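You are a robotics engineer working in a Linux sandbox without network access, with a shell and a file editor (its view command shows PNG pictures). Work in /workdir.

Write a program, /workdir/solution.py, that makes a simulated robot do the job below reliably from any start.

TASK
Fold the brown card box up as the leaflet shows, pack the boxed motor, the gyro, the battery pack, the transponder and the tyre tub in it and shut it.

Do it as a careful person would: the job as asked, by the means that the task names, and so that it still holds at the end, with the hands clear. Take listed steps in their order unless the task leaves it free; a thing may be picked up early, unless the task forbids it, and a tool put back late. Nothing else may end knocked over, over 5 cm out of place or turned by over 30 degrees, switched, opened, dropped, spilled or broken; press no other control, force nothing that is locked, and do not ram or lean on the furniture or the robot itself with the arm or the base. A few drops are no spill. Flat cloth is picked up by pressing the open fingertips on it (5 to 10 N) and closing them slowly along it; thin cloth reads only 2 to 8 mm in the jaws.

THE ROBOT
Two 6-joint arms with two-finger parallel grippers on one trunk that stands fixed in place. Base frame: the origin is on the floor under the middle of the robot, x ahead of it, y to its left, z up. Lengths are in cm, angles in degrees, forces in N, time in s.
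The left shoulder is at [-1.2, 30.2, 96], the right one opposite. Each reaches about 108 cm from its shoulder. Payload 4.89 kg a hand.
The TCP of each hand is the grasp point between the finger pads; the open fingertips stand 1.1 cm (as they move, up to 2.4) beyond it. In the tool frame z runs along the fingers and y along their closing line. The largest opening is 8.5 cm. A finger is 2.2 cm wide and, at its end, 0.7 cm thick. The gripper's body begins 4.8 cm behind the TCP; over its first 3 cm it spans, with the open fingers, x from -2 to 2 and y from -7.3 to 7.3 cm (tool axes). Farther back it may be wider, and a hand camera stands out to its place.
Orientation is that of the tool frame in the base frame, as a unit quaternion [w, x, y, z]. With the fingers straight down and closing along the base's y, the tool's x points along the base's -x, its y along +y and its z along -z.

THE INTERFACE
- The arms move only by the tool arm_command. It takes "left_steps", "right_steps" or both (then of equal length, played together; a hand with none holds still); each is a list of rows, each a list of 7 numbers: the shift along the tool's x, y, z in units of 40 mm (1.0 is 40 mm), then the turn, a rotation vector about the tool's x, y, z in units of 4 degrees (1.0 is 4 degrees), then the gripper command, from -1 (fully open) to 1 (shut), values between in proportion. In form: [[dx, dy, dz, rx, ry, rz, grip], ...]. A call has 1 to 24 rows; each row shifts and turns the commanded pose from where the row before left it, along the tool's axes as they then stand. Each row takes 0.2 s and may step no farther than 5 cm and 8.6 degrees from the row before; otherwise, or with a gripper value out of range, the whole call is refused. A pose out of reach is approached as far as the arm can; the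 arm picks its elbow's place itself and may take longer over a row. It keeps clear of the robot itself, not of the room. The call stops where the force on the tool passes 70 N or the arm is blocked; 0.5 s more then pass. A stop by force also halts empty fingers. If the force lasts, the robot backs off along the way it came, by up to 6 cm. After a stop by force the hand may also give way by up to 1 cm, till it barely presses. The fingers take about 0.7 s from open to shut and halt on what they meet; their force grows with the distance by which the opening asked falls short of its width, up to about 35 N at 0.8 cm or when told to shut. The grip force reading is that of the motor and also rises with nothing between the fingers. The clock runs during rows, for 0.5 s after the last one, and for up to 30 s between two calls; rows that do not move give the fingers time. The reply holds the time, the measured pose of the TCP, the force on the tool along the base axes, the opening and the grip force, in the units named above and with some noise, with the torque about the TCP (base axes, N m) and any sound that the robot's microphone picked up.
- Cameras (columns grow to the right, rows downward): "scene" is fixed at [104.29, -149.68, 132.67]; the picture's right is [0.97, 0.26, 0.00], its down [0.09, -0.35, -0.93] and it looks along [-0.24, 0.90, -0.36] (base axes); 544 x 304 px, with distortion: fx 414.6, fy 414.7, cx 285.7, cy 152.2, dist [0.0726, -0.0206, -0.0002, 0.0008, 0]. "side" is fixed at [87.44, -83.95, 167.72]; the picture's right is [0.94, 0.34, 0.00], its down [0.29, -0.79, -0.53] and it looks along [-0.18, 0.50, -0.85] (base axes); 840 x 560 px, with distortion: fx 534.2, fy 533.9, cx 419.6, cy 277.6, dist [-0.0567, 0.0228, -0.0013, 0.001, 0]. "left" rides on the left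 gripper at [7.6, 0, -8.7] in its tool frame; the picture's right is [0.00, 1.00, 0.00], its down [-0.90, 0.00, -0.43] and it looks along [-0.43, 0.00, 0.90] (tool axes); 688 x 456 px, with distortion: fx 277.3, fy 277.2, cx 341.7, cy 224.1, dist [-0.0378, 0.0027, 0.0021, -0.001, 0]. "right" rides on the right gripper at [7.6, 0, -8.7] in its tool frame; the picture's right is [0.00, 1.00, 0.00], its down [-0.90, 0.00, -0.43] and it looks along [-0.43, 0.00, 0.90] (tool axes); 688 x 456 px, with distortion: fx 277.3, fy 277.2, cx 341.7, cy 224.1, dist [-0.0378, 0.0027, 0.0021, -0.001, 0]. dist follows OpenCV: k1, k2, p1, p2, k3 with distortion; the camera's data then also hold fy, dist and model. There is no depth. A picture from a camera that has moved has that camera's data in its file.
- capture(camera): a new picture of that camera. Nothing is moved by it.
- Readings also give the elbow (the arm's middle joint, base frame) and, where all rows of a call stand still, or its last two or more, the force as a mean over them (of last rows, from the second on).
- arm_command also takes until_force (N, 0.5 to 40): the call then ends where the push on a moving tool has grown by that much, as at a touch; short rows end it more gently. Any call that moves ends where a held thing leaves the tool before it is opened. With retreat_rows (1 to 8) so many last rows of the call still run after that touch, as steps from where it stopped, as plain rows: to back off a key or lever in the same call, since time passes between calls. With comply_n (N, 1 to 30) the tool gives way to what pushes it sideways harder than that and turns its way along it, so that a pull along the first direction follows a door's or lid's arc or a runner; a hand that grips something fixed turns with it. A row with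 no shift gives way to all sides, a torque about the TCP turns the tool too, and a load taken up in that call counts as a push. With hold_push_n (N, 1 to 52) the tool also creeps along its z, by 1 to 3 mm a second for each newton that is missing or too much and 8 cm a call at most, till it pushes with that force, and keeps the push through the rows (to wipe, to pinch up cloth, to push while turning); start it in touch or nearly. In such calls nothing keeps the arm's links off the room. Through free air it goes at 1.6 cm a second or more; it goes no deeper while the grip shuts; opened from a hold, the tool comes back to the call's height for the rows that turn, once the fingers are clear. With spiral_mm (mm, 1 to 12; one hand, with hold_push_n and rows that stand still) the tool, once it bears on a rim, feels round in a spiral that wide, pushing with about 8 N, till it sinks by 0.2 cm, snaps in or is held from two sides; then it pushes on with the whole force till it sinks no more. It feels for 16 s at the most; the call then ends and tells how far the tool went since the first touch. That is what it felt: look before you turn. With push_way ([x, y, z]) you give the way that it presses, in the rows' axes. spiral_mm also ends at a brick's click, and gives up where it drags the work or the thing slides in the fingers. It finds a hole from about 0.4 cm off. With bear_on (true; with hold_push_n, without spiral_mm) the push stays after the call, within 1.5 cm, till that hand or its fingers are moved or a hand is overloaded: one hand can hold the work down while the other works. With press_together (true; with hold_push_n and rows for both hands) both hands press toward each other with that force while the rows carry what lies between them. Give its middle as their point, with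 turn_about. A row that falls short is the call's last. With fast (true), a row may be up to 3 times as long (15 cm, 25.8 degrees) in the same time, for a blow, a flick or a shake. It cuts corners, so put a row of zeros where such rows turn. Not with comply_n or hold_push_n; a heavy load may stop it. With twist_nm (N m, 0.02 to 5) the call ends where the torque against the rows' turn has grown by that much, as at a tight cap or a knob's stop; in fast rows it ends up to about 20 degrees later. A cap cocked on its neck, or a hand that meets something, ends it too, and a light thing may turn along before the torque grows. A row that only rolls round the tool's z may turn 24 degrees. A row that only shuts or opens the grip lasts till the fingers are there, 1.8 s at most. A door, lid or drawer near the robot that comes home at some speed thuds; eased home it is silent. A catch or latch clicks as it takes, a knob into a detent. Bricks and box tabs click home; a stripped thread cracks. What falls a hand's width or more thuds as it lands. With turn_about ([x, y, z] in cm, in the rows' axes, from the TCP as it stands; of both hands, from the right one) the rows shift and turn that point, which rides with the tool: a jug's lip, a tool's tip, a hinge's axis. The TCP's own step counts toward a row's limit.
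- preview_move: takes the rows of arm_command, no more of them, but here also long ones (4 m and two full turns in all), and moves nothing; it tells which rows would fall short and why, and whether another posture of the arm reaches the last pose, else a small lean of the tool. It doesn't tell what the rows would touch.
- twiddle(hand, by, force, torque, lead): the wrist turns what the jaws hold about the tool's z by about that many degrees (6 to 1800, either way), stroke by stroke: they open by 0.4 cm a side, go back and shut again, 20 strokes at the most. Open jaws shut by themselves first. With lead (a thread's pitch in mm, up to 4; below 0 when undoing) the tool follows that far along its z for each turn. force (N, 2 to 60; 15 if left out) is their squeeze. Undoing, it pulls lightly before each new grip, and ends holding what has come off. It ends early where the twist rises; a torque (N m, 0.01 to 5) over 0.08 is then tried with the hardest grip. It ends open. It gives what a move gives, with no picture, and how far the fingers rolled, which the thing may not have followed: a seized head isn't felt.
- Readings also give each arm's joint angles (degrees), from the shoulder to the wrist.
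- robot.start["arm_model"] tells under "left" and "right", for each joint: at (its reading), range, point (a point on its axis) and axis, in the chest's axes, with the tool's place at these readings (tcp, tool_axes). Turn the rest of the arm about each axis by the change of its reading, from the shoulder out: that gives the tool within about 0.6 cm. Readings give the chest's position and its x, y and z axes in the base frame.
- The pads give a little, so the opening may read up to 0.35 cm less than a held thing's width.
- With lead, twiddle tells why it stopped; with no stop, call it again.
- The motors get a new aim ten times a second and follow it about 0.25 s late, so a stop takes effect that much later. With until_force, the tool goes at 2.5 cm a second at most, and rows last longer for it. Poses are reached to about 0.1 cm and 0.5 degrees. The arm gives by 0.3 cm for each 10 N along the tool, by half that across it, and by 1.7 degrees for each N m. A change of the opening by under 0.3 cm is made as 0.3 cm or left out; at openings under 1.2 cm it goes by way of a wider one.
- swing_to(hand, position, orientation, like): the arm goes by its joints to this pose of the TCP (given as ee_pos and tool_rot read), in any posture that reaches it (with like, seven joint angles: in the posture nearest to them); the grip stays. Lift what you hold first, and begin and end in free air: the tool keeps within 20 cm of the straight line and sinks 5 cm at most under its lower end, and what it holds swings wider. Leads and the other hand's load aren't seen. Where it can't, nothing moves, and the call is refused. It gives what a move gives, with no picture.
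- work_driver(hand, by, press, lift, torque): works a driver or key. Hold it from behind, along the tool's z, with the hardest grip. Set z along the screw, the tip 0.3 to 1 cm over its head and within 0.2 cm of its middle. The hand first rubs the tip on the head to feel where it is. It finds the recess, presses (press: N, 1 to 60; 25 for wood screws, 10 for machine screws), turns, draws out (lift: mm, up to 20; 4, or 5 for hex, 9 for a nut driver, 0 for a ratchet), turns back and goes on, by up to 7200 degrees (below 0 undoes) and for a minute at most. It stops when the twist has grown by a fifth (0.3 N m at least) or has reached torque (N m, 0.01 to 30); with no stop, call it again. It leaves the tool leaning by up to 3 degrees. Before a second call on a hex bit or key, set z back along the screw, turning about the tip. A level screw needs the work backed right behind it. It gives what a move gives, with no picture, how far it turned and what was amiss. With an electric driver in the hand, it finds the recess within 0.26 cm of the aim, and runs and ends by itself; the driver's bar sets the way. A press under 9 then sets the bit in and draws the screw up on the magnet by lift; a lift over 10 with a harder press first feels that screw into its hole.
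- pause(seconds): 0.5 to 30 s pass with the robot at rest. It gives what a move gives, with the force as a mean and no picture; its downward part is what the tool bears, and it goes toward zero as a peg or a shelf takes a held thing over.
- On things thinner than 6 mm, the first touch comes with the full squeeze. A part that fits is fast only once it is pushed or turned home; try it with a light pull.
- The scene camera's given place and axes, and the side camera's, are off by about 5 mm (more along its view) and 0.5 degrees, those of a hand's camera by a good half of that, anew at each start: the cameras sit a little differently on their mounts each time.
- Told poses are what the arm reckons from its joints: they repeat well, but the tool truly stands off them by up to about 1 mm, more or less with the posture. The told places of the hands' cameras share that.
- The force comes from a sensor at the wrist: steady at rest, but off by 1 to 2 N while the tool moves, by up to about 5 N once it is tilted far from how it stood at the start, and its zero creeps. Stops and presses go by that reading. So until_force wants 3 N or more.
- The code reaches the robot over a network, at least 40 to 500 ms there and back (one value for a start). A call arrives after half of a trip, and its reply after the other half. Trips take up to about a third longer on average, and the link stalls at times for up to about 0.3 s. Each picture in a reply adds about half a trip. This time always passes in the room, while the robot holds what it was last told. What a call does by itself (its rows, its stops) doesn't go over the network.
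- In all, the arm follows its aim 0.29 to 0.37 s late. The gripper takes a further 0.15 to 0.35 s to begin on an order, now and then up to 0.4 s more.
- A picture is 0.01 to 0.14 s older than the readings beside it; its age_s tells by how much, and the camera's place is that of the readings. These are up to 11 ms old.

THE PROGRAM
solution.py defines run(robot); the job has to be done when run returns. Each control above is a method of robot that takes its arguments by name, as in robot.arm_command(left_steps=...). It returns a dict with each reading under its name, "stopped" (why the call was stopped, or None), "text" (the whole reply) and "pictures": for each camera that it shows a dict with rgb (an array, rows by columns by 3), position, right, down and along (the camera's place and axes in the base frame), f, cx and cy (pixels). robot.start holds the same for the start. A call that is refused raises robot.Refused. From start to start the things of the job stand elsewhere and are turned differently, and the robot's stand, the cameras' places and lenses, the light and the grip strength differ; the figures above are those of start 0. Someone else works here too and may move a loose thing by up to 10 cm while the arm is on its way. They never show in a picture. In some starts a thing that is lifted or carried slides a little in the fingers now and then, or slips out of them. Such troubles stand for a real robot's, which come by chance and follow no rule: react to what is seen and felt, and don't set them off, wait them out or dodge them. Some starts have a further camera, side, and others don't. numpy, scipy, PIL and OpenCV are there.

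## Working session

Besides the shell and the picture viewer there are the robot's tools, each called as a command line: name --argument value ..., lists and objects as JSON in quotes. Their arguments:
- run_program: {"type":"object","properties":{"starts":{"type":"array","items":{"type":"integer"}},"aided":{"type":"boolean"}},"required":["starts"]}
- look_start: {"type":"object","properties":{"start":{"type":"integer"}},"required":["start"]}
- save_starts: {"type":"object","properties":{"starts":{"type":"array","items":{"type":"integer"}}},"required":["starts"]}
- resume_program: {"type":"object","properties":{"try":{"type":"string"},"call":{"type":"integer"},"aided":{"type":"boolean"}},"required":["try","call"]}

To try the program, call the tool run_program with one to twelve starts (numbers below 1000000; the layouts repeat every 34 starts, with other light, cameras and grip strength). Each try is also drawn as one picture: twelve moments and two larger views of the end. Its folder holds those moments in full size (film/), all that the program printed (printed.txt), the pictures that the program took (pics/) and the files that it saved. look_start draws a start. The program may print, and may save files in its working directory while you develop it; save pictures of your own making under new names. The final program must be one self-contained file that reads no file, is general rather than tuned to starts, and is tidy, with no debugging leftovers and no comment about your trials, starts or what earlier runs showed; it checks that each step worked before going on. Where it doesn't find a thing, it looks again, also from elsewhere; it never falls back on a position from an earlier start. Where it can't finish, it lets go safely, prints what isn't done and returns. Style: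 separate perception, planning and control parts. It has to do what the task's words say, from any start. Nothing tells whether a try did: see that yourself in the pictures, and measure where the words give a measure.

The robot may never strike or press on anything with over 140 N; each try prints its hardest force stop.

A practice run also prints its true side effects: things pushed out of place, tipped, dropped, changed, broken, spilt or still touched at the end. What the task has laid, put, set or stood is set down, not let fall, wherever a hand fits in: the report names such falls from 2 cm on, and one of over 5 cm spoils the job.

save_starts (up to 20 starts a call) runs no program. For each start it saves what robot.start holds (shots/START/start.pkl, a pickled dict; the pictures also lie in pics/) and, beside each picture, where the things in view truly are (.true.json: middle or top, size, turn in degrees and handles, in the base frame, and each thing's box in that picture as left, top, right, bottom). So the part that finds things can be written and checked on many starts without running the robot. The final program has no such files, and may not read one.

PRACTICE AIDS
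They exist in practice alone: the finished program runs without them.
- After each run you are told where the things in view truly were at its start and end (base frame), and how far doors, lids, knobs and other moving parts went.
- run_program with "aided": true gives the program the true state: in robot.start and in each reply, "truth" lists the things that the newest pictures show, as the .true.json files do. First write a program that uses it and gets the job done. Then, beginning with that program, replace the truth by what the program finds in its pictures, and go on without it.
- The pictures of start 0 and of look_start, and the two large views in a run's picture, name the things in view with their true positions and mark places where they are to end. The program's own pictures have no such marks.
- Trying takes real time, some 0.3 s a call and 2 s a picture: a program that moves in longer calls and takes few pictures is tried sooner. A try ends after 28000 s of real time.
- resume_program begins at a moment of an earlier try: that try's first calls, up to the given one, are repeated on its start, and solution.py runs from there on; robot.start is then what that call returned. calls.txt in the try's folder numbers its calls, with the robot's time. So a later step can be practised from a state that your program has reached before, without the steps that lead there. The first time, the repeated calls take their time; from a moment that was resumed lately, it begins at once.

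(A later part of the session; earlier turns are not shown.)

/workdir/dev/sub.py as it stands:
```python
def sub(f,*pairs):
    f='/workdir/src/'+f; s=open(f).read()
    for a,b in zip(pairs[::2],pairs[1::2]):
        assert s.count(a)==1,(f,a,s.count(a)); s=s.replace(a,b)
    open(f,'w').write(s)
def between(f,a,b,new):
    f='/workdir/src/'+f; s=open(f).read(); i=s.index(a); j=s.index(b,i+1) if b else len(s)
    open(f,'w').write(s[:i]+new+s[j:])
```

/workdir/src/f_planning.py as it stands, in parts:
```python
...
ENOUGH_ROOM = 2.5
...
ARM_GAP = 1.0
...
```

```bash
cd /workdir; ls; ls dev; wc -l src/*; cat dev/mk.sh
```

```text
dev
pics
runs
shots
solution.py
src
start0
tmp
_e.py
_res.py
_t.py
a.py
b.py
both.sh
dbg.py
dbg11.py
dbg28.py
e1.py
e10.py
e11.py
e12.py
e13.py
e14.py
e15.py
e16.py
e17.py
e2.py
e20.py
e21.py
e22.py
e3.py
e4.py
e5.py
e6.py
e7.py
e8.py
e9.py
edges.py
ef.py
fake.py
far.py
far2.py
feas.py
hook.txt
hs.py
jj.py
layouts.py
ld.py
lg.sh
mk.sh
p1.py
p2.py
pc.py
pd.py
pe.py
pf.py
pq.py
pqr.py
res.py
rs.sh
scan.py
sh.py
solution_086.py
src_087
sub.py
sw.py
sw2.py
sw3.py
sw4.py
tl.py
vis.py
w.py
xlib.py
   118 src/a_geometry.py
   177 src/b_box.py
   221 src/c_arm.py
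   472 src/d_perception.py
   288 src/e_strokes.py
   268 src/f_planning.py
   334 src/f_planning_places.py
   365 src/g_control.py
   363 src/h_job.py
  2606 total
#!/bin/bash
cd /workdir; python - "$@" <<'P'
import sys,glob
open('solution.py','w').write('\n\n'.join(open(f).read() for f in sorted(glob.glob('src/*.py'))+sys.argv[1:]))
P
```

```bash
cd /workdir; grep -n "apart" src/*.py
```

```text
src/f_planning.py:151:                apart = min(ball_clearance((one[None], first.balls[1]), (two[None], second.balls[1]))[0]
src/f_planning.py:153:                score = min(first.room, second.room, apart, ENOUGH_ROOM) - 0.3 * rank
```

```bash
cd /workdir; cat src/f_planning.py
```

```text
# ======================================================================================
# Planning: which hand does what, and how it gets there
# ======================================================================================

ENOUGH_ROOM = 2.5
LEAST_ROOM = 0.6
HOLD_APPROACH = 9.0
ARM_GAP = 1.0
SLACKS = (1.0, 2.0, 4.0, 7.0)


@dataclass
class Sweep:
    """A path of one arm with the space that it takes."""
    hand: str
    path: list
    balls: tuple
    room: float


def sweep_of(room, hand, path, step=2.5, angle=12.0, slack=0.0):
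    """The sweep of a path, or None if the arm cannot follow it."""
    fine = refined(path, step, angle)
    joints = joints_for(hand, [point.place for point in fine], slack)
    if np.isnan(joints).any() or (len(fine) > 1 and np.abs(np.diff(joints, axis=0)).max() > 60):
        return None
    balls = arm_balls(hand, joints, [point.width for point in fine])
    return Sweep(hand, path, balls, room.clearance(balls).min())


def is_clear(room, hand, path, blocks, slack=0.0):
    """Whether the arm can follow the path close by the blocks."""
    sweep = sweep_of(room, hand, path, 2.0, slack=slack)
    return bool(sweep) and sweep.room > LEAST_ROOM * (1 - slack) and block_clearance(sweep.balls, blocks).min() > -0.3 - slack


def balls_at(hand, points):
    return arm_balls(hand, joints_for(hand, [point.place for point in points], SLACKS[-1]), [point.width for point in points])


def joined(*groups):
    """Several groups of balls as one posture."""
    return (np.concatenate([centres.reshape(-1, 3) for centres, _ in groups])[None],
            np.concatenate([np.tile(radii, len(centres)) for centres, radii in groups]))


def thinned(balls, spacing=2.0):
    """The postures that differ from the last kept one by more than spacing."""
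    centres, radii = balls
    kept = [centres[0]]
    for posture in centres[1:]:
        if all(np.abs(posture - earlier).max() > spacing for earlier in kept):
            kept.append(posture)
    return np.array(kept), radii + spacing / 4


def standing_on(point, lean, way, roll):
    """Shut fingers that lean toward way and stand with their lowest edge over a point of a level face."""
    along = -Z * cos(lean) - heading(way) * sin(lean)
    corner = (FINGER_THICKNESS if roll % 180 else PAD_HALF_WIDTH) * sin(lean)
    return fingertip_at(point + corner * Z, along, turn(along, roll) @ heading(way + 90), 0.0)


def flat_holds(spots):
    """Shut fingers that stand on the spots of a flat panel and lean every way, with their costs."""
    leans = [(0, way) for way in (0, 45)] + list(itertools.product((18, 32, 45), range(0, 360, 30)))
    for spot, (lean, way), roll in itertools.product(spots, leans, (0, 90, 180, 270)):
        yield (lean / (56 if roll % 180 else 90) + 0.04 * np.hypot(*(spot - np.mean(spots, 0))),
               standing_on(np.array([*spot, CARD]), lean, way, roll))


def wall_holds():
    """Shut fingers that bear on the top of the front wall, with their costs."""
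    for rank, lean in enumerate(WALL_LEANS):
        yield from ((0.3 * rank, point) for point in (on_front_wall(lean), on_front_wall(lean).rolled()))


@cache
def holds_on(panel):
    """The costs and the poses of all holds on a panel."""
    costs, points = zip(*(flat_holds(HOLD_SPOTS[panel]) if panel in HOLD_SPOTS else wall_holds()))
    return np.array(costs), np.array([point.place for point in points])


def hold_room(room, hand, places, blocks, work):
    """The clearance of each holding pose, on the card and above it, from all that is about."""
    least = np.full(len(places), -np.inf)
    raised = places.copy()
    raised[:, 2, 3] += HOLD_APPROACH
    low, high = joints_for(hand, places), joints_for(hand, raised)
    fine = np.flatnonzero(np.abs(low - high).max(1) < 40)
    if len(fine):
        balls = arm_balls(hand, low[fine], 0.0)
        least[fine] = np.minimum.reduce([room.clearance(balls), room.clearance(arm_balls(hand, high[fine], 0.0)),
                                         block_clearance(balls, blocks) + 1.0])
        fine = fine[least[fine] > LEAST_ROOM]
    if len(fine):
        finish = (work.balls[0][-1:], work.balls[1])
        least[fine] = np.minimum.reduce([least[fine], ball_clearance(arm_balls(hand, low[fine], 0.0), thinned(work.balls)),
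                                         ball_clearance(arm_balls(hand, high[fine], 0.0), finish)])
    return least


def placed(path, place, rolled=False):
    return [(point.rolled() if rolled else point).moved(place) for point in path]


@dataclass
class Teamwork:
    """The hand that works a step, which way round it does, and where the other holds; all in the box's frame.

    together holds the paths, by hand, on which both go on afterwards, if any; balls are the space that they take.
    """
    hand: str
    rolled: bool
    hold: Waypoint
    balls: tuple
    together: dict = None


def plan_fold(room, box, step):
    """Shares a fold out between the hands, or None."""
    works = [(sweep_of(room, hand, placed(step.path, box.place, rolled)), rolled) for hand in HANDS for rolled in (False, True)]
    works = sorted((pair for pair in works if pair[0] and pair[0].room > LEAST_ROOM), key=lambda pair: -pair[0].room)
    blocks = [block for folds in step.passes for block in box.folded(folds).blocks(without=(step.held,))]
    costs, places = holds_on(step.held)
    best = (-np.inf, None)
    on_table = room.inside((box.place @ places)[:, :3] @ (0, 0, tip_length(0.0), 1)) > 2.4
    for work, rolled in works:
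        least = hold_room(room, other(work.hand), box.place @ places, blocks, work)
        scores = np.where(on_table & (least > LEAST_ROOM), 2 * np.minimum(least, min(work.room, ENOUGH_ROOM)) - costs, -np.inf)
        if scores.max() > best[0]:
            hold = Waypoint(places[scores.argmax()], 0.0)
            taken = joined(work.balls, balls_at(other(work.hand), [hold.moved(box.place)]))
            best = (scores.max(), Teamwork(work.hand, rolled, hold, taken))
    return best[1]


def plan_shutting(room, box):
    """Shares the shutting out between the hands, or None."""
    best = (LEAST_ROOM, None)
    for rank, lean in enumerate(WALL_LEANS):
        lid_path, flap_path = tuck_strokes(lean)
        hold = on_front_wall(lean)
        lid_path, flap_path = refined_together([[SHUTTING.path[0], *SHUTTING.path, *lid_path],
                                                [hold.shifted(HOLD_APPROACH * Z), *[hold] * len(SHUTTING.path), *flap_path]], 3, 12)
        for hand, rolled, turned in itertools.product(HANDS, (False, True), (False, True)):
            first = sweep_of(room, hand, placed(lid_path, box.place, rolled), 9, 30)
            second = first and sweep_of(room, other(hand), placed(flap_path, box.place, turned), 9, 30)
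            if second:
                apart = min(ball_clearance((one[None], first.balls[1]), (two[None], second.balls[1]))[0]
                            for one, two in zip(first.balls[0], second.balls[0]))
                score = min(first.room, second.room, apart, ENOUGH_ROOM) - 0.3 * rank
                if score > best[0]:
                    paths = [placed(path, np.eye(4), way) for path, way in zip(tuck_strokes(lean), (rolled, turned))]
                    best = (score, Teamwork(hand, rolled, hold.rolled() if turned else hold, joined(first.balls, second.balls),
                                            dict(zip((hand, other(hand)), paths))))
    return best[1]


def plan_step(room, box, step):
    return plan_shutting(room, box) if step is SHUTTING else plan_fold(room, box, step)


def joint_leg(first, last):
    return np.linspace(first, last, 2 + int((np.abs(last - first) * (1, 1, 1, 0.5, 0.5, 0.3)).max() / 1.5))


def search_route(ends, is_free):
    """Postures that lead from one end to the other by free legs, found by growing a tree from each; or None."""
    random, trees = np.random.default_rng(0), [[[end]] for end in ends]
    for attempt in range(900):
        near, far = trees[::-1] if attempt % 2 else trees
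        branch = near[int(len(near) * random.random() ** 2)]
        stride = random.choice((6, 14, 30)) * ((0, -0.3, 0, 0, 0, 0) + random.normal(size=6) * (1, 0.7, 0.7, 1, 0.7, 1))
        stop = np.clip(branch[-1] + stride, JOINT_LOW + 3, JOINT_HIGH - 8)
        if is_free(stop, stop) and is_free(branch[-1], stop):
            near.append([*branch, stop])
            meeting = min(far, key=lambda candidate: np.abs(candidate[-1] - stop).max())
            if is_free(stop, meeting[-1]):
                stops = [*branch, stop, *meeting[::-1]][::-1 if attempt % 2 else 1]
                route = [0]
                while route[-1] < len(stops) - 1:
                    route.append(next(index for index in range(len(stops) - 1, 0, -1)
                                      if index == route[-1] + 1 or is_free(stops[route[-1]], stops[index])))
                return [stops[index] for index in route]
    return None


def plan_travel(room, hand, start, goal, blocks, other_balls=None):
    """A path through free air from one waypoint to another, or None; the arm may start out folded more tightly than usual."""
    slack = next((slack for slack in SLACKS if np.isfinite(joints_for(hand, [start.place], slack)).all()), 1.0)
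    ends = joints_for(hand, [start.place, goal.place], slack)
    if np.isnan(ends).any() or (other_balls and ball_clearance(balls_at(hand, [goal]), other_balls)[0] < 0):
        return None
    blocks = [*blocks, room.slab()]

    def free_room(joints):
        least = np.inf
        for width in {start.width, goal.width}:
            balls = arm_balls(hand, joints, width)
            least = np.minimum(least, np.minimum(room.clearance(balls), block_clearance(balls, blocks)))
            if other_balls:
                least = np.minimum(least, ball_clearance(balls, other_balls) - ARM_GAP)
        return least

    at_ends = free_room(ends) - 0.15

    def is_free(*stops):
        if np.isnan(stops).any():
            return False
        joints = np.concatenate([joint_leg(first, last) for first, last in zip(stops, stops[1:])])
        needed = np.minimum(ENOUGH_ROOM, (at_ends + 0.04 * np.abs(joints[:, None] - ends).max(2)).min(1))
        return np.isfinite(joints_for(hand, arm_chain(hand, joints)[-1], slack)).all() and (free_room(joints) >= needed).all()

    tops = [joints_for(hand, [shifted(point.place, rise * Z) for point in (start, goal)]) for rise in (6, 12, 20, 30)]
    routes = ([ends[0], *between, ends[1]] for between in [[], *(top[part] for top in tops for part in ([0], [1], [0, 1]))])
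    route = next((route for route in routes if is_free(*route)), None) or search_route(ends, is_free)
    if route is None:
        return None
    path = [start]
    for place in arm_chain(hand, np.concatenate([joint_leg(*leg) for leg in zip(route, route[1:])]))[-1][:-1]:
        if not is_near(path[-1].place, place, 2.4, 4.5):
            path.append(Waypoint(place, goal.width))
    return path[1:] + [goal]


def rest_places(room, hand, start, work, other_balls):
    """Poses for a hand that is not needed, clear of the other's work, the best first."""
    bends = ((-25, 120), (-15, 105), (0, 90), (-25, 105), (-20, 90), (-15, 80))
    joints = np.array([(swivel, lift, elbow, lift + elbow, 90, 0)
                       for swivel in range(-70, 60, 10) for lift, elbow in bends], float)
    balls, places = arm_balls(hand, joints, OPEN), arm_chain(hand, joints)[-1]
    least = np.minimum.reduce([3 * room.clearance(balls), ball_clearance(balls, thinned(work, 4.0)) - ARM_GAP,
                               3 * ball_clearance(balls, other_balls)])
    order = np.argsort(np.linalg.norm(places[:, :3, 3] - start.place[:3, 3], axis=1) / 8 - np.minimum(least, 15))
    return [Waypoint(places[index], start.width) for index in order if least[index] > ENOUGH_ROOM][:6]


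def view_places(room, hand, start, target, distance, blocks, wide=None, unlike=()):
    """Poses from which the hand's camera sees the target past its fingers, with their costs, the best first.

    wide is the direction that the long side of the picture should have, if any; unlike holds poses to keep away from.
    """
    leans = [(0, 0), *itertools.product((15, 30, 45, 58), range(0, 360, 30))]
    places, costs = [], []
    for (lean, way), roll in itertools.product(leans, range(0, 360, 30)):
        sight = -Z * cos(lean) - heading(way) * sin(lean)
        rotation = frame(sight, heading(roll)) @ turn(Y, CLEAR_SIGHT)
        places.append(pose(target - distance * sight - rotation @ CAMERA_PLACE, rotation))
        costs.append(lean / 20 + (0 if wide is None else 4 * (1 - np.dot(wide, rotation[:, 1]) ** 2)))
    joints = joints_for(hand, places, slack=-0.5)
    fine = np.flatnonzero(np.isfinite(joints[:, 0]))
    if not len(fine):
        return []
    balls = arm_balls(hand, joints[fine], OPEN)
    fine = fine[np.minimum(room.clearance(balls), block_clearance(balls, blocks)) > 2 * ENOUGH_ROOM]
    views = [(costs[index] + gap(start.place, places[index])[1] / 150
              + sum(max(0.0, 100 - gap(place, places[index])[1]) / 25
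                    + 15 * max(0.0, place[:3, 2] @ places[index][:3, 2] - cos(45)) for place in unlike),
              Waypoint(places[index], start.width)) for index in fine]
    return sorted(views, key=lambda view: view[0])


def sight_balls(view, target):
    """Balls that cover what a camera at this pose needs free to see the target."""
    eye = carry(view.place, CAMERA_PLACE)
    return np.linspace(eye, target, 6)[None], np.linspace(4, 14, 6)
```

```bash
cd /workdir; cat src/h_job.py
```

```text
# ======================================================================================
# The job
# ======================================================================================

TRIES = 8
WIDE_VIEWS = [(25, 22), (72, 22)]
CLOSE_VIEWS = [(86, 32), (14, 32), (86, 12), (14, 12), (50, 14)]


class Job:
    """Keeps what is known of the box and the parts, and takes the steps one by one."""

    def __init__(self, robot):
        self.arms = Arms(robot)
        self.first_pictures = [Picture(camera, shot) for camera, shot in robot.start["pictures"].items() if camera != "side"]
        self.hands = Hands(self.arms, find_room(self.first_pictures))
        self.mounts, self.warmths = {}, {}
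        self.box, self.loose, self.offered, self.tidied = None, {}, set(), set()
        self.attempt, self.confirmations = 0, 0
        self.steps = [*FOLDING, *CLOSING]

    @property
    def room(self):
        return self.hands.room

    def loose_blocks(self, without=None):
        return [part.block(place) for part, place in self.loose.items() if part != without]

    def about(self, without=None):
        """The blocks that the box and the parts take up."""
        return self.loose_blocks(without) + (self.box.blocks() + self.box.load_blocks(without) if self.box else [])

    def unpacked(self):
        return [part for part in PARTS if not self.box or part not in self.box.load]

    def place_of(self, part):
        return self.box.place @ self.box.load[part] if part in self.box.load else self.loose.get(part)

    def book(self, part, place, overhang=0.4):
        """Notes that the part is at this place: packed if it lies well inside the folded box, or else loose."""
        inside = np.linalg.inv(self.box.place) @ place
        self.box.load.pop(part, None)
        self.loose.pop(part, None)
        if self.box.is_locked and stowage_room(part, inside) > -overhang:
            self.box.load[part] = shifted(inside, (CARD - inside[2, 3]) * Z)
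        else:
            self.loose[part] = shifted(place, (self.room.top - place[2, 3]) * Z)

    def left_undone(self):
        return ([step.title for step in self.steps if step in FOLDING] + [f"pack the {part.name}" for part in self.unpacked()]
                + [step.title for step in self.steps if step in CLOSING])

    def do_all(self):
        self.persist(self.settle_in)
        while self.steps[0] in FOLDING:
            self.persist(self.fold)
        self.persist(self.sweep_near)
        self.persist(lambda: self.make_room(self.steps))
        for _ in range(5 * len(PARTS)):
            if not self.persist(self.pack_next):
                break
        if self.unpacked():
            raise Trouble("the parts do not go into the box")
        while self.steps:
            self.persist(self.fold)

    def persist(self, action):
        """Does the action; after a mishap, draws back, looks the table over and tries again."""
        self.confirmations = 0
        for self.attempt in range(TRIES):
            try:
                if self.attempt or self.box is None:
                    self.survey()
                return action()
            except (Trouble, ValueError) as trouble:
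                print(f"Mishap: {trouble}.")
                self.hands.withdraw()
        raise Trouble(f"no success in {TRIES} tries")

    # ---- looking -----------------------------------------------------------------------

    def look(self, camera):
        return Picture(camera, self.arms.look(camera), self.mounts.get(camera, np.eye(4)), self.warmths.get(camera))

    def view(self, target, distance, **options):
        """A list with a picture of the target from about this distance; empty if no camera gets there."""
        blocks = self.about() + [block(self.room.table, (0, 0, 0), (Room.LENGTH, Room.DEPTH, 3))]
        hand = self.hands.go_to_view(target, distance, blocks, **options)
        return [self.look(hand)] if hand else []

    def view_box(self, distance=40.0, **options):
        dots = self.box.dots()
        return self.view((dots.min(0) + dots.max(0)) / 2, distance, **options)

    def survey(self):
        """Looks the table over for the leaflet, the box and the loose parts, and looks closer while one is missing."""
        table = self.room.table
        pictures = [picture for spot in WIDE_VIEWS for picture in self.view(carry(table, (*spot, 0)), 52, wide=table[:3, 0])]
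        if self.box is None:
            self.hands.room = find_room(self.first_pictures + pictures)
        elif pictures:
            self.room.leaflet = find_leaflet(pictures, table)
        last, box, sought = self.box, None, list(PARTS) if self.unpacked() else []
        for spot in [*CLOSE_VIEWS, None]:
            box = box or find_box(pictures, self.room, self.box)
            if box and self.box is None:
                box, _ = calibrate([picture for picture in self.first_pictures if picture.camera in HANDS] + pictures,
                                   self.room, box, self.mounts)
            if box:
                self.box = box
                sought = [part for part in sought if not self.sight(part, pictures, 1.0)]
            missing = [part.name for part in self.unpacked() if part in sought] if box else ["box"]
            if not missing:
                self.confirmations = self.confirmations + 1 if last and gap(last.place, box.place)[0] < 0.8 else 0
                return self.inspect() if self.box.load and self.steps[0] is RAISING else None
            if spot:
                pictures += self.view(carry(table, (*spot, 0)), 36)
        raise Trouble("cannot find the " + " and the ".join(missing))

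    def inspect(self):
        """Takes a closer look at the open box and at what lies in it."""
        pictures = self.view(carry(self.box.place, 4 * Y), 30.0)
        self.box = track_box(pictures, self.room, self.box) or self.box
        for part in list(self.box.load):
            self.sight(part, pictures)

    def sight(self, part, pictures, tolerance=0.0):
        """Books the part where the pictures show it, unless that is within tolerance; returns whether they show it."""
        seen, known = find_part(pictures, self.room, self.box, part, part in self.offered), self.place_of(part)
        if seen is not None and known is not None:
            seen = part.matched(seen, known)
        if seen is not None and (known is None or not is_near(seen, known, tolerance, 12 * tolerance)):
            self.book(part, seen)
        return seen is not None

    def locate(self, part, hand):
        """The part's place as this hand sees it, or else as it is seen from elsewhere."""
        if not (self.sight(part, [self.look(hand)])
                or self.sight(part, self.view(self.place_of(part)[:3, 3], 26.0, unlike=[self.arms.place(hand)]))):
            raise Trouble(f"the {part.name} is not in sight")
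        return self.place_of(part)

    def check_place(self, hand):
        """A glance from where the hand is; it is overruled once two surveys running have found the box in its place."""
        if self.confirmations < 2 and has_moved(self.look(hand), self.room, self.box, self.loose_blocks()):
            raise Trouble("the box is not where it was")

    def check_fold(self, step, outcomes):
        """Sees where the box stands now, and that the panel rests where it should; with more looks if in doubt."""
        self.box, pictures, stands = self.box.folded(step.result), [], []
        middle = (self.box.dots().mean(0) + carry(self.box.motions()[step.panel], PANELS[step.panel].dots).mean(0)) / 2
        for looks, distance in enumerate((35.0, 30.0, 32.0)[:step.looks + 1], 1):
            for picture in self.view(middle, distance, wide=self.box.place[:3, 1], unlike=stands):
                pictures.append(picture)
                stands.append(self.arms.place(picture.camera))
            seen = self.box.folded(fold_state(pictures, self.room, self.box, step.panel, outcomes))
            box = track_box(pictures, self.room, seen) or find_box(pictures, self.room, seen) or find_box(
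                pictures, self.room, self.box)
            if box:
                self.box = self.box.at(box.place)
                seen = self.box.folded(fold_state(pictures, self.room, self.box, step.panel, outcomes))
                if step.is_done(seen.folds) and looks >= step.looks:
                    self.box = seen
                    return
        self.box = seen
        raise Trouble(f"the card has not stayed as it should on trying to {step.title}" if box else "the box is not in sight")

    # ---- making room -------------------------------------------------------------------

    def settle_in(self):
        """Brings the blank to where it can be folded, and has each camera see it from two sides to learn its error."""
        self.make_room(self.steps)
        pictures = []
        for hand in HANDS:
            pictures += self.view_box(38.0, hands=[hand])
            pictures += self.view_box(27.0, hands=[hand], unlike=[self.arms.place(hand)])
        self.box, seen = calibrate(pictures, self.room, self.box, self.mounts)
        if not seen:
            raise Trouble("the box is not where it was")
        self.warmths = usual_warmths(pictures, self.room)

    def make_room(self, steps):
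        """Slides the box to where the steps can be done, or as many as possible, and takes the parts out of the way."""
        counts = sorted({len(steps), max(1, len(steps) - 1), 1})[::-1] if self.attempt < TRIES // 2 else [1]
        plans = (plan_place(self.room, self.box, steps[:count]) for count in counts)
        goal, taken = next(filter(None, plans), (None, None))
        if goal is None:
            raise Trouble(f"no place on the table leaves room to {steps[0].title}")
        for _ in range(6):
            if is_near(self.box.place, goal, 1.0, 2.5):
                break
            route = plan_route(self.room, self.box, goal)
            slide = plan_slide(self.room, self.box, route)
            if slide is None:
                raise Trouble("no hand can slide the box")
            self.clear_away(joined(taken, slide.balls), card_balls(self.box, route))
            self.slide(slide)
        self.clear_away(taken, card_balls(self.box, [self.box.place]))

    def in_the_way(self, part, taken):
        return room_around(self.loose[part][:3, 3], taken)[0] < 0.3

    def clear_away(self, work, card):
        """Parks the parts that lie where the hands will work, or that the card would come up to."""
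        for part, place in list(self.loose.items()):
            now, nearest = (room_around(place[:3, 3], (card[0][:count], card[1]))[0] for count in (1, None))
            if self.in_the_way(part, work) or nearest < min(now - 0.7, 1.0):
                goals = self.parking_places(part, place[:3, 3], joined(work, card))
                if not self.move_part(plan_transfers(self.room, part, place, goals, self.about(part), rough=True)):
                    raise Trouble(f"the {part.name} cannot be taken out of the way")

    def parking_places(self, part, near, taken):
        return parking_places(self.room, self.loose[part], near, taken, [place for each, place in self.loose.items() if each != part])

    def slide(self, slide):
        hand, (_, *path, above) = slide.hand, slide.path
        self.hands.bring(hand, slide.path, self.about(), slide.balls)
        self.check_place(hand)
        if self.box.is_locked:
            self.hands.carry_box(hand, path)
        else:
            self.hands.drag(hand, path, SLIDE_FORCE, step=1.5)
        self.arms.follow(hand, [above], step=2.5)
        self.box = self.box.at(shifted(self.box.place, (path[-1].place - path[0].place)[:3, 3]))
        box = find_box(self.view_box(), self.room, self.box)
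        if box is None:
            raise Trouble("the box is not seen after it was slid")
        self.box = box

    # ---- folding -----------------------------------------------------------------------

    def take_up(self, step):
        """Holds the card down, and brings the other hand to the start of the step's path."""
        team = plan_step(self.room, self.box, step)
        if team is None or any(self.in_the_way(part, team.balls) for part in self.loose):
            self.make_room(self.steps)
            team = plan_step(self.room, self.box, step)
        if team is None:
            raise Trouble(f"the hands have no room to {step.title}")
        holder, hold = other(team.hand), team.hold.moved(self.box.place)
        opening = placed(step.path[:2], self.box.place, team.rolled)
        self.hands.bring(holder, [hold.shifted(HOLD_APPROACH * Z), hold], self.about())
        self.check_place(holder)
        self.hands.take_hold(holder, hold, HOLD_FORCES[step.held])
        if not self.hands.try_travel(team.hand, opening[0], self.about()):
            raise Trouble(f"the {team.hand} arm has no free way")
        self.check_place(team.hand)
        self.arms.follow(team.hand, opening, step=2.5, wait=2)
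        self.arms.settle(team.hand)
        return team

    def fold(self):
        step = self.steps[0]
        raised = self.box.folds.get(step.panel, 0)
        work = step.again if step.again and raised > 35 else step
        team, place, outcomes = self.take_up(work), self.box.place, step.outcomes
        try:
            if work.crease and raised < 12:
                place, stayed = self.hands.lift_edge(team.hand, work.crease, place, team.rolled, work.press, self.attempt)
                if work.pinch and not stayed:
                    raise Trouble("the edge slipped off the finger")
            stroke = placed(work.stroke if work.crease else work.stroke[2:], place, team.rolled)
            self.arms.follow(team.hand, stroke, step=work.pace, angle=3, wait=2)
            pinch, rocking = (placed(path, place, team.rolled) for path in (work.pinch, rocking_stroke()))
            if pinch and self.hands.pinch_home(team.hand, pinch, rocking):
                outcomes = [step.result]
            if team.together:
                self.hands.work_together({hand: placed(path, place) for hand, path in team.together.items()})
        except Trouble as trouble:
            print(f"Mishap: {trouble}.")
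            self.hands.withdraw()
        self.check_fold(step, outcomes)
        self.steps.pop(0)

    # ---- packing -----------------------------------------------------------------------

    def move_part(self, transfers):
        """Does the first of the transfers for which the hand has a free way; returns whether there was one."""
        hitches = Counter()
        for transfer in transfers:
            if hitches[transfer.hand] < 3 and self.hands.reach(transfer.hand, transfer.approach() + transfer.carriage(), self.about()):
                self.carry_out(transfer)
                return True
            hitches[transfer.hand] += 1
        return False

    def carry_out(self, transfer):
        part, hand = transfer.part, transfer.hand
        transfer = corrected(self.room, transfer, self.locate(part, hand), self.about(part))
        if transfer is None:
            raise Trouble(f"the {part.name} does not lie as it seemed to")
        self.hands.bring(hand, transfer.approach() + transfer.carriage(), self.about())
        if self.box.is_locked:
            self.offered.add(part)
        self.hands.transfer(transfer)
        self.book(part, transfer.goal)
        if part in self.box.load:
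            self.check_place(hand)
        self.locate(part, hand)

    def packings(self, part, leeway):
        """Ways to put the part into the box, and then ways to bring it to where a hand can do that."""
        start, blocks = self.place_of(part), self.about(part)
        slots = slot_places(self.room, self.box, part, leeway)
        yield from plan_transfers(self.room, part, start, slots, blocks)
        if part in self.loose:
            stops = self.parking_places(part, (start + self.box.place)[:3, 3] / 2, card_balls(self.box, [self.box.place]))
            yield from plan_fetchings(self.room, part, start, stops, slots, blocks)

    def draw_near(self, part):
        """Draws a part that the fingers cannot get round a little nearer; returns whether a hand could."""
        for _ in range(3):
            start = self.loose[part]
            hand, path = plan_drag(self.room, part, start, self.about(part)) or (None, None)
            if not hand or not self.hands.reach(hand, path, self.about()):
                return False
            if is_near(self.locate(part, hand), start, 0.4, 10.0):
                break
        self.hands.bring(hand, path, self.about())
        self.arms.follow(hand, path[:2], step=1.5)
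        self.hands.drag(hand, path[2:-1], DRAG_FORCE, step=0.5)
        self.arms.follow(hand, path[-1:], step=1.5, wait=2)
        self.locate(part, hand)
        return True

    def sweep_near(self):
        """Sweeps the parts that no hand can get at nearer with the box, while that is empty."""
        for part in PARTS:
            for _ in range(3):
                is_far = not self.box.load and not is_in_reach(self.room, part, self.loose[part])
                sweeping = is_far and plan_sweeping(self.room, self.box, self.loose[part], self.loose_blocks(part))
                if not sweeping:
                    break
                self.slide(sweeping)
                self.survey()

    def pack_next(self):
        """Takes a part toward a slot in the box, the nearest first and the round one last; returns whether one was left."""
        parts = sorted(self.loose, key=lambda part: (part.is_round, gap(self.loose[part], self.box.place)[0]))
        if not parts:
            return False
        for part in [part for part, place in self.box.load.items() if off_slot(part, place) > 1.1 and part not in self.tidied]:
            self.tidied.add(part)
            if self.move_part(self.packings(part, 0.8)):
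                return True
        for part in parts:
            if any(self.move_part(self.packings(part, leeway)) for leeway in (0.8, np.inf)):
                return True
            self.book(part, self.loose[part], overhang=1.6)
            if part in self.box.load or self.draw_near(part):
                return True
        raise Trouble(f"no hand can take the {parts[0].name}")


def run(robot):
    job = Job(robot)
    try:
        job.do_all()
        print("The box is folded, packed and shut.")
    except Trouble as trouble:
        print(f"Stopped: {trouble}. Not done: {'; '.join(job.left_undone())}.")
    finally:
        job.hands.withdraw()
```

```bash
cd /workdir; python - <<'P'
exec(open('/workdir/dev/sub.py').read())
sub('f_planning.py', "score = min(first.room, second.room, apart, ENOUGH_ROOM) - 0.3 * rank", "score = min(first.room, second.room, apart - 1.6 * ARM_GAP, ENOUGH_ROOM) - 0.3 * rank")
P
grep -n "1.6 \* ARM_GAP" src/*; cat dev/w.py; cat dev/lg.sh; dev/mk.sh dev/w.py; python -c "import solution"
```

```text
src/f_planning.py:153:                score = min(first.room, second.room, apart - 1.6 * ARM_GAP, ENOUGH_ROOM) - 0.3 * rank
import json as _json, time as _time, traceback as _tb
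np.set_printoptions(precision=2, suppress=True, linewidth=200)
_L=open('log.txt','a'); _S={'calls':0,'truth':{},'job':None,'clock':0}
def log(*a): _L.write(f"[{_S['calls']} {_S['clock']:.0f}s] "+' '.join(map(str,a))+'\n'); _L.flush()
_print=print
def print(*a): _print(f"[{_S['calls']}]",*a); log('PRINT',*a)
def _angles(): return {t['name'].replace('brown card box ',''):round(t['now']) for t in _S.get('now',[]) if 'now' in t}
def _boxerr(box):
    b=_S['truth'].get('brown card box')
    if not b or box is None: return ''
    return f"boxerr {carry(np.linalg.inv(box.place),b['centre'])[:2]} {wrapped(b['yaw']-bearing(box.place[:3,0])):.1f}"
def _rel(job,p):
    M=np.linalg.inv(job.room.table)@p; return f"({M[0,3]:.1f},{M[1,3]:.1f},{bearing(M[:3,0]):.0f})"
def _wrap(owner,name,before=None,after=None):
    f=getattr(owner,name) if not isinstance(owner,dict) else owner[name]
    def g(*a,**k):
        if before: log(name,before(*a,**k))
        t=_time.process_time()
        try: r=f(*a,**k)
        except Trouble as e: log(name,'TROUBLE',e); raise
        if after: log(name,'->',after(r,*a,**k),f'cpu{_time.process_time()-t:.0f}')
        return r
    if isinstance(owner,dict): owner[name]=g
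    else: setattr(owner,name,g)
def _parterr(part,place):
    t=_S['truth'].get(part.name)
    return f"{part.name} err {np.array(t['centre'][:2])-place[:2,3]} {wrapped(t['yaw']-bearing(place[:3,0]),180):.0f}" if t else part.name
_G=globals()
_wrap(Job,'survey',None,lambda r,j,*a,**k:_boxerr(j.box)+' at '+_rel(j,j.box.place)+' '+'; '.join(_parterr(p,q) for p,q in j.loose.items()))
_wrap(Job,'check_place',None,lambda r,j,h,*a,**k:h+' '+_boxerr(j.box))
_wrap(Job,'check_fold',None,lambda r,j,*a,**k:_boxerr(j.box))
_wrap(Job,'slide',lambda j,s,*a:s.hand+' from '+_rel(j,j.box.place),lambda r,j,s,*a:_rel(j,j.box.place)+_boxerr(j.box))
_wrap(Job,'settle_in',None,lambda r,j:_boxerr(j.box))
_wrap(Job,'take_up',lambda j,s:'======== '+s.title,lambda r,j,s:f"{r.hand} rolled {r.rolled} hold {r.hold.place[:3,3]} lean {np.degrees(np.arccos(min(1,-r.hold.place[2,2]))):.0f}")
_wrap(Job,'carry_out',lambda j,t,*a,**k:f"======== {t.part.name} {t.hand} lean {np.degrees(np.arccos(min(1,-t.grasp.place[2,2]))):.0f} h{t.height} {_rel(j,t.start)} > {_rel(j,t.goal)} {k}",lambda r,j,t,*a,**k:_parterr(t.part,t.goal))
_wrap(_G,'fold_state',None,lambda r,p,room,box,name,*a,**k:f"{ {k:round(v) for k,v in r.items()} } n{len(p)} truth { {k:v for k,v in _angles().items() if v} }")
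_wrap(Hands,'pinch_home',None,lambda r,*a:r)
_wrap(_G,'plan_place',None,lambda r,room,box,steps,*a:f"{len(steps)} steps "+(_rel(_S['job'],r[0]) if r else 'none'))
_wrap(_G,'calibrate',None,lambda r,p,room,box,mo:f"n{len(p)} {r[1]} "+_boxerr(r[0])+str({c:(M[:3,3],turn_between(np.eye(4),M)) for c,M in mo.items()}))
_wrap(_G,'find_part',None,lambda r,pics,room,box,part,*a:(pics[-1].camera if pics else 'no')+' '+(_parterr(part,r) if r is not None else part.name+' none'))
_wrap(Hands,'lift_edge',None,lambda r,s,h,c,place,*a:f"felt {(np.linalg.inv(place)@r[0])[:2,3]} {r[1]}")
_wrap(Hands,'meet_edge',None,lambda r,s,h,e,o,*a:f"z{s.arms.place(h)[2,3]-74:.2f} out {r:.2f} F {(s.arms.force(h)-a[1])@o:.1f} {(s.arms.force(h)-a[1])[2]:.1f} over {-s.room.inside(e.place[:3,3]+OPEN/2*o):.1f}")
_wrap(Arms,'press',None,lambda r,s,h,way,force,unl,*a,**k:f"{h} {r} want {force} got {-np.dot(s.force(h)-unl,way):.1f}")
_wrap(Arms,'grip',None,lambda r,s,h,w,*a,**k:f"{h} {w:.1f} got {s.width(h)}")
_cf=Job.check_fold
def _cf2(s,step,o):
    try: _cf(s,step,o)
    finally:
        if step is SHUTTING:
            un=[]
            for k in range(1):
                for p in s.view(carry(s.box.place,(0,0,4)),30,unlike=un): un.append(s.arms.place(p.camera))
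            log('extra views',_angles())
Job.check_fold=_cf2
_init=Job.__init__
def _ji(s,robot): _S['job']=s; _init(s,robot)
Job.__init__=_ji
_run=run
def _spy(robot):
    for nm in('arm_command','capture'):
        def f(_o=getattr(robot,nm),_n=nm,**k):
            r=_o(**k); _S['calls']+=1; _S['clock']=r.get('clock',_S['clock'])
            if _n=='capture':
                _S['now']=r.get('truth') or []
                for t in _S['now']: _S['truth'][t['name']]=t
                open('truth.jsonl','a').write(_json.dumps([_S['calls'],_S['now']])+'\n')
            else:
                fs={h:np.round(r[h+'_force'],0) for h in HANDS if k.get(h+'_steps')}
                if r['stopped']: log('STOP',r['stopped'][:150],fs)
                elif any(np.linalg.norm(v)>45 for v in fs.values()): log('FORCE',fs)
                for l in r['text'].split('\n'):
                    if not re.match(r'(left|right)[_ ](ee_pos|tool_rot|mean|force|torque|width|grasp|joint|elbow)|chest|clock|hardest|stops so|truth',l) and len(l)>3 and not r['stopped']: log('TXT',l[:170],*([r[h+'_joint angles'] for h in HANDS] if 'short' in l else []))
            return r
        setattr(robot,nm,f)
def run(robot):
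    _spy(robot)
    try: _run(robot)
    except Exception: log(_tb.format_exc()); raise
    log('END cpu',_time.process_time())
_wrap(Hands,'feel_level',None,lambda r,*a:f"{r}"[:6])
_wrap(Job,'draw_near',lambda j,p:f"======== {p.name} {_rel(j,j.loose[p])}",lambda r,j,p:f"{r} {_rel(j,j.place_of(p))} "+_parterr(p,j.place_of(p)))
_wrap(_G,'plan_sweeping',None,lambda r,*a:f"{r and (r.hand,r.room)}")
#!/bin/bash
# dev/lg.sh run [from] [to]
awk -v a=${2:-0} -v b=${3:-99999} '{n=substr($1,2)+0; if (substr($1,1,1)!="[" || (n>=a && n<=b)) print}' /workdir/runs/$1/log.txt | grep -v "find_part\|press -> .* True" | sed 's/ cpu[0-2]$//; s/stopped in //; s/the commanded pose.*{/{/; s/array//g; s/'"'"'//g' | cut -c1-${W:-230}
```

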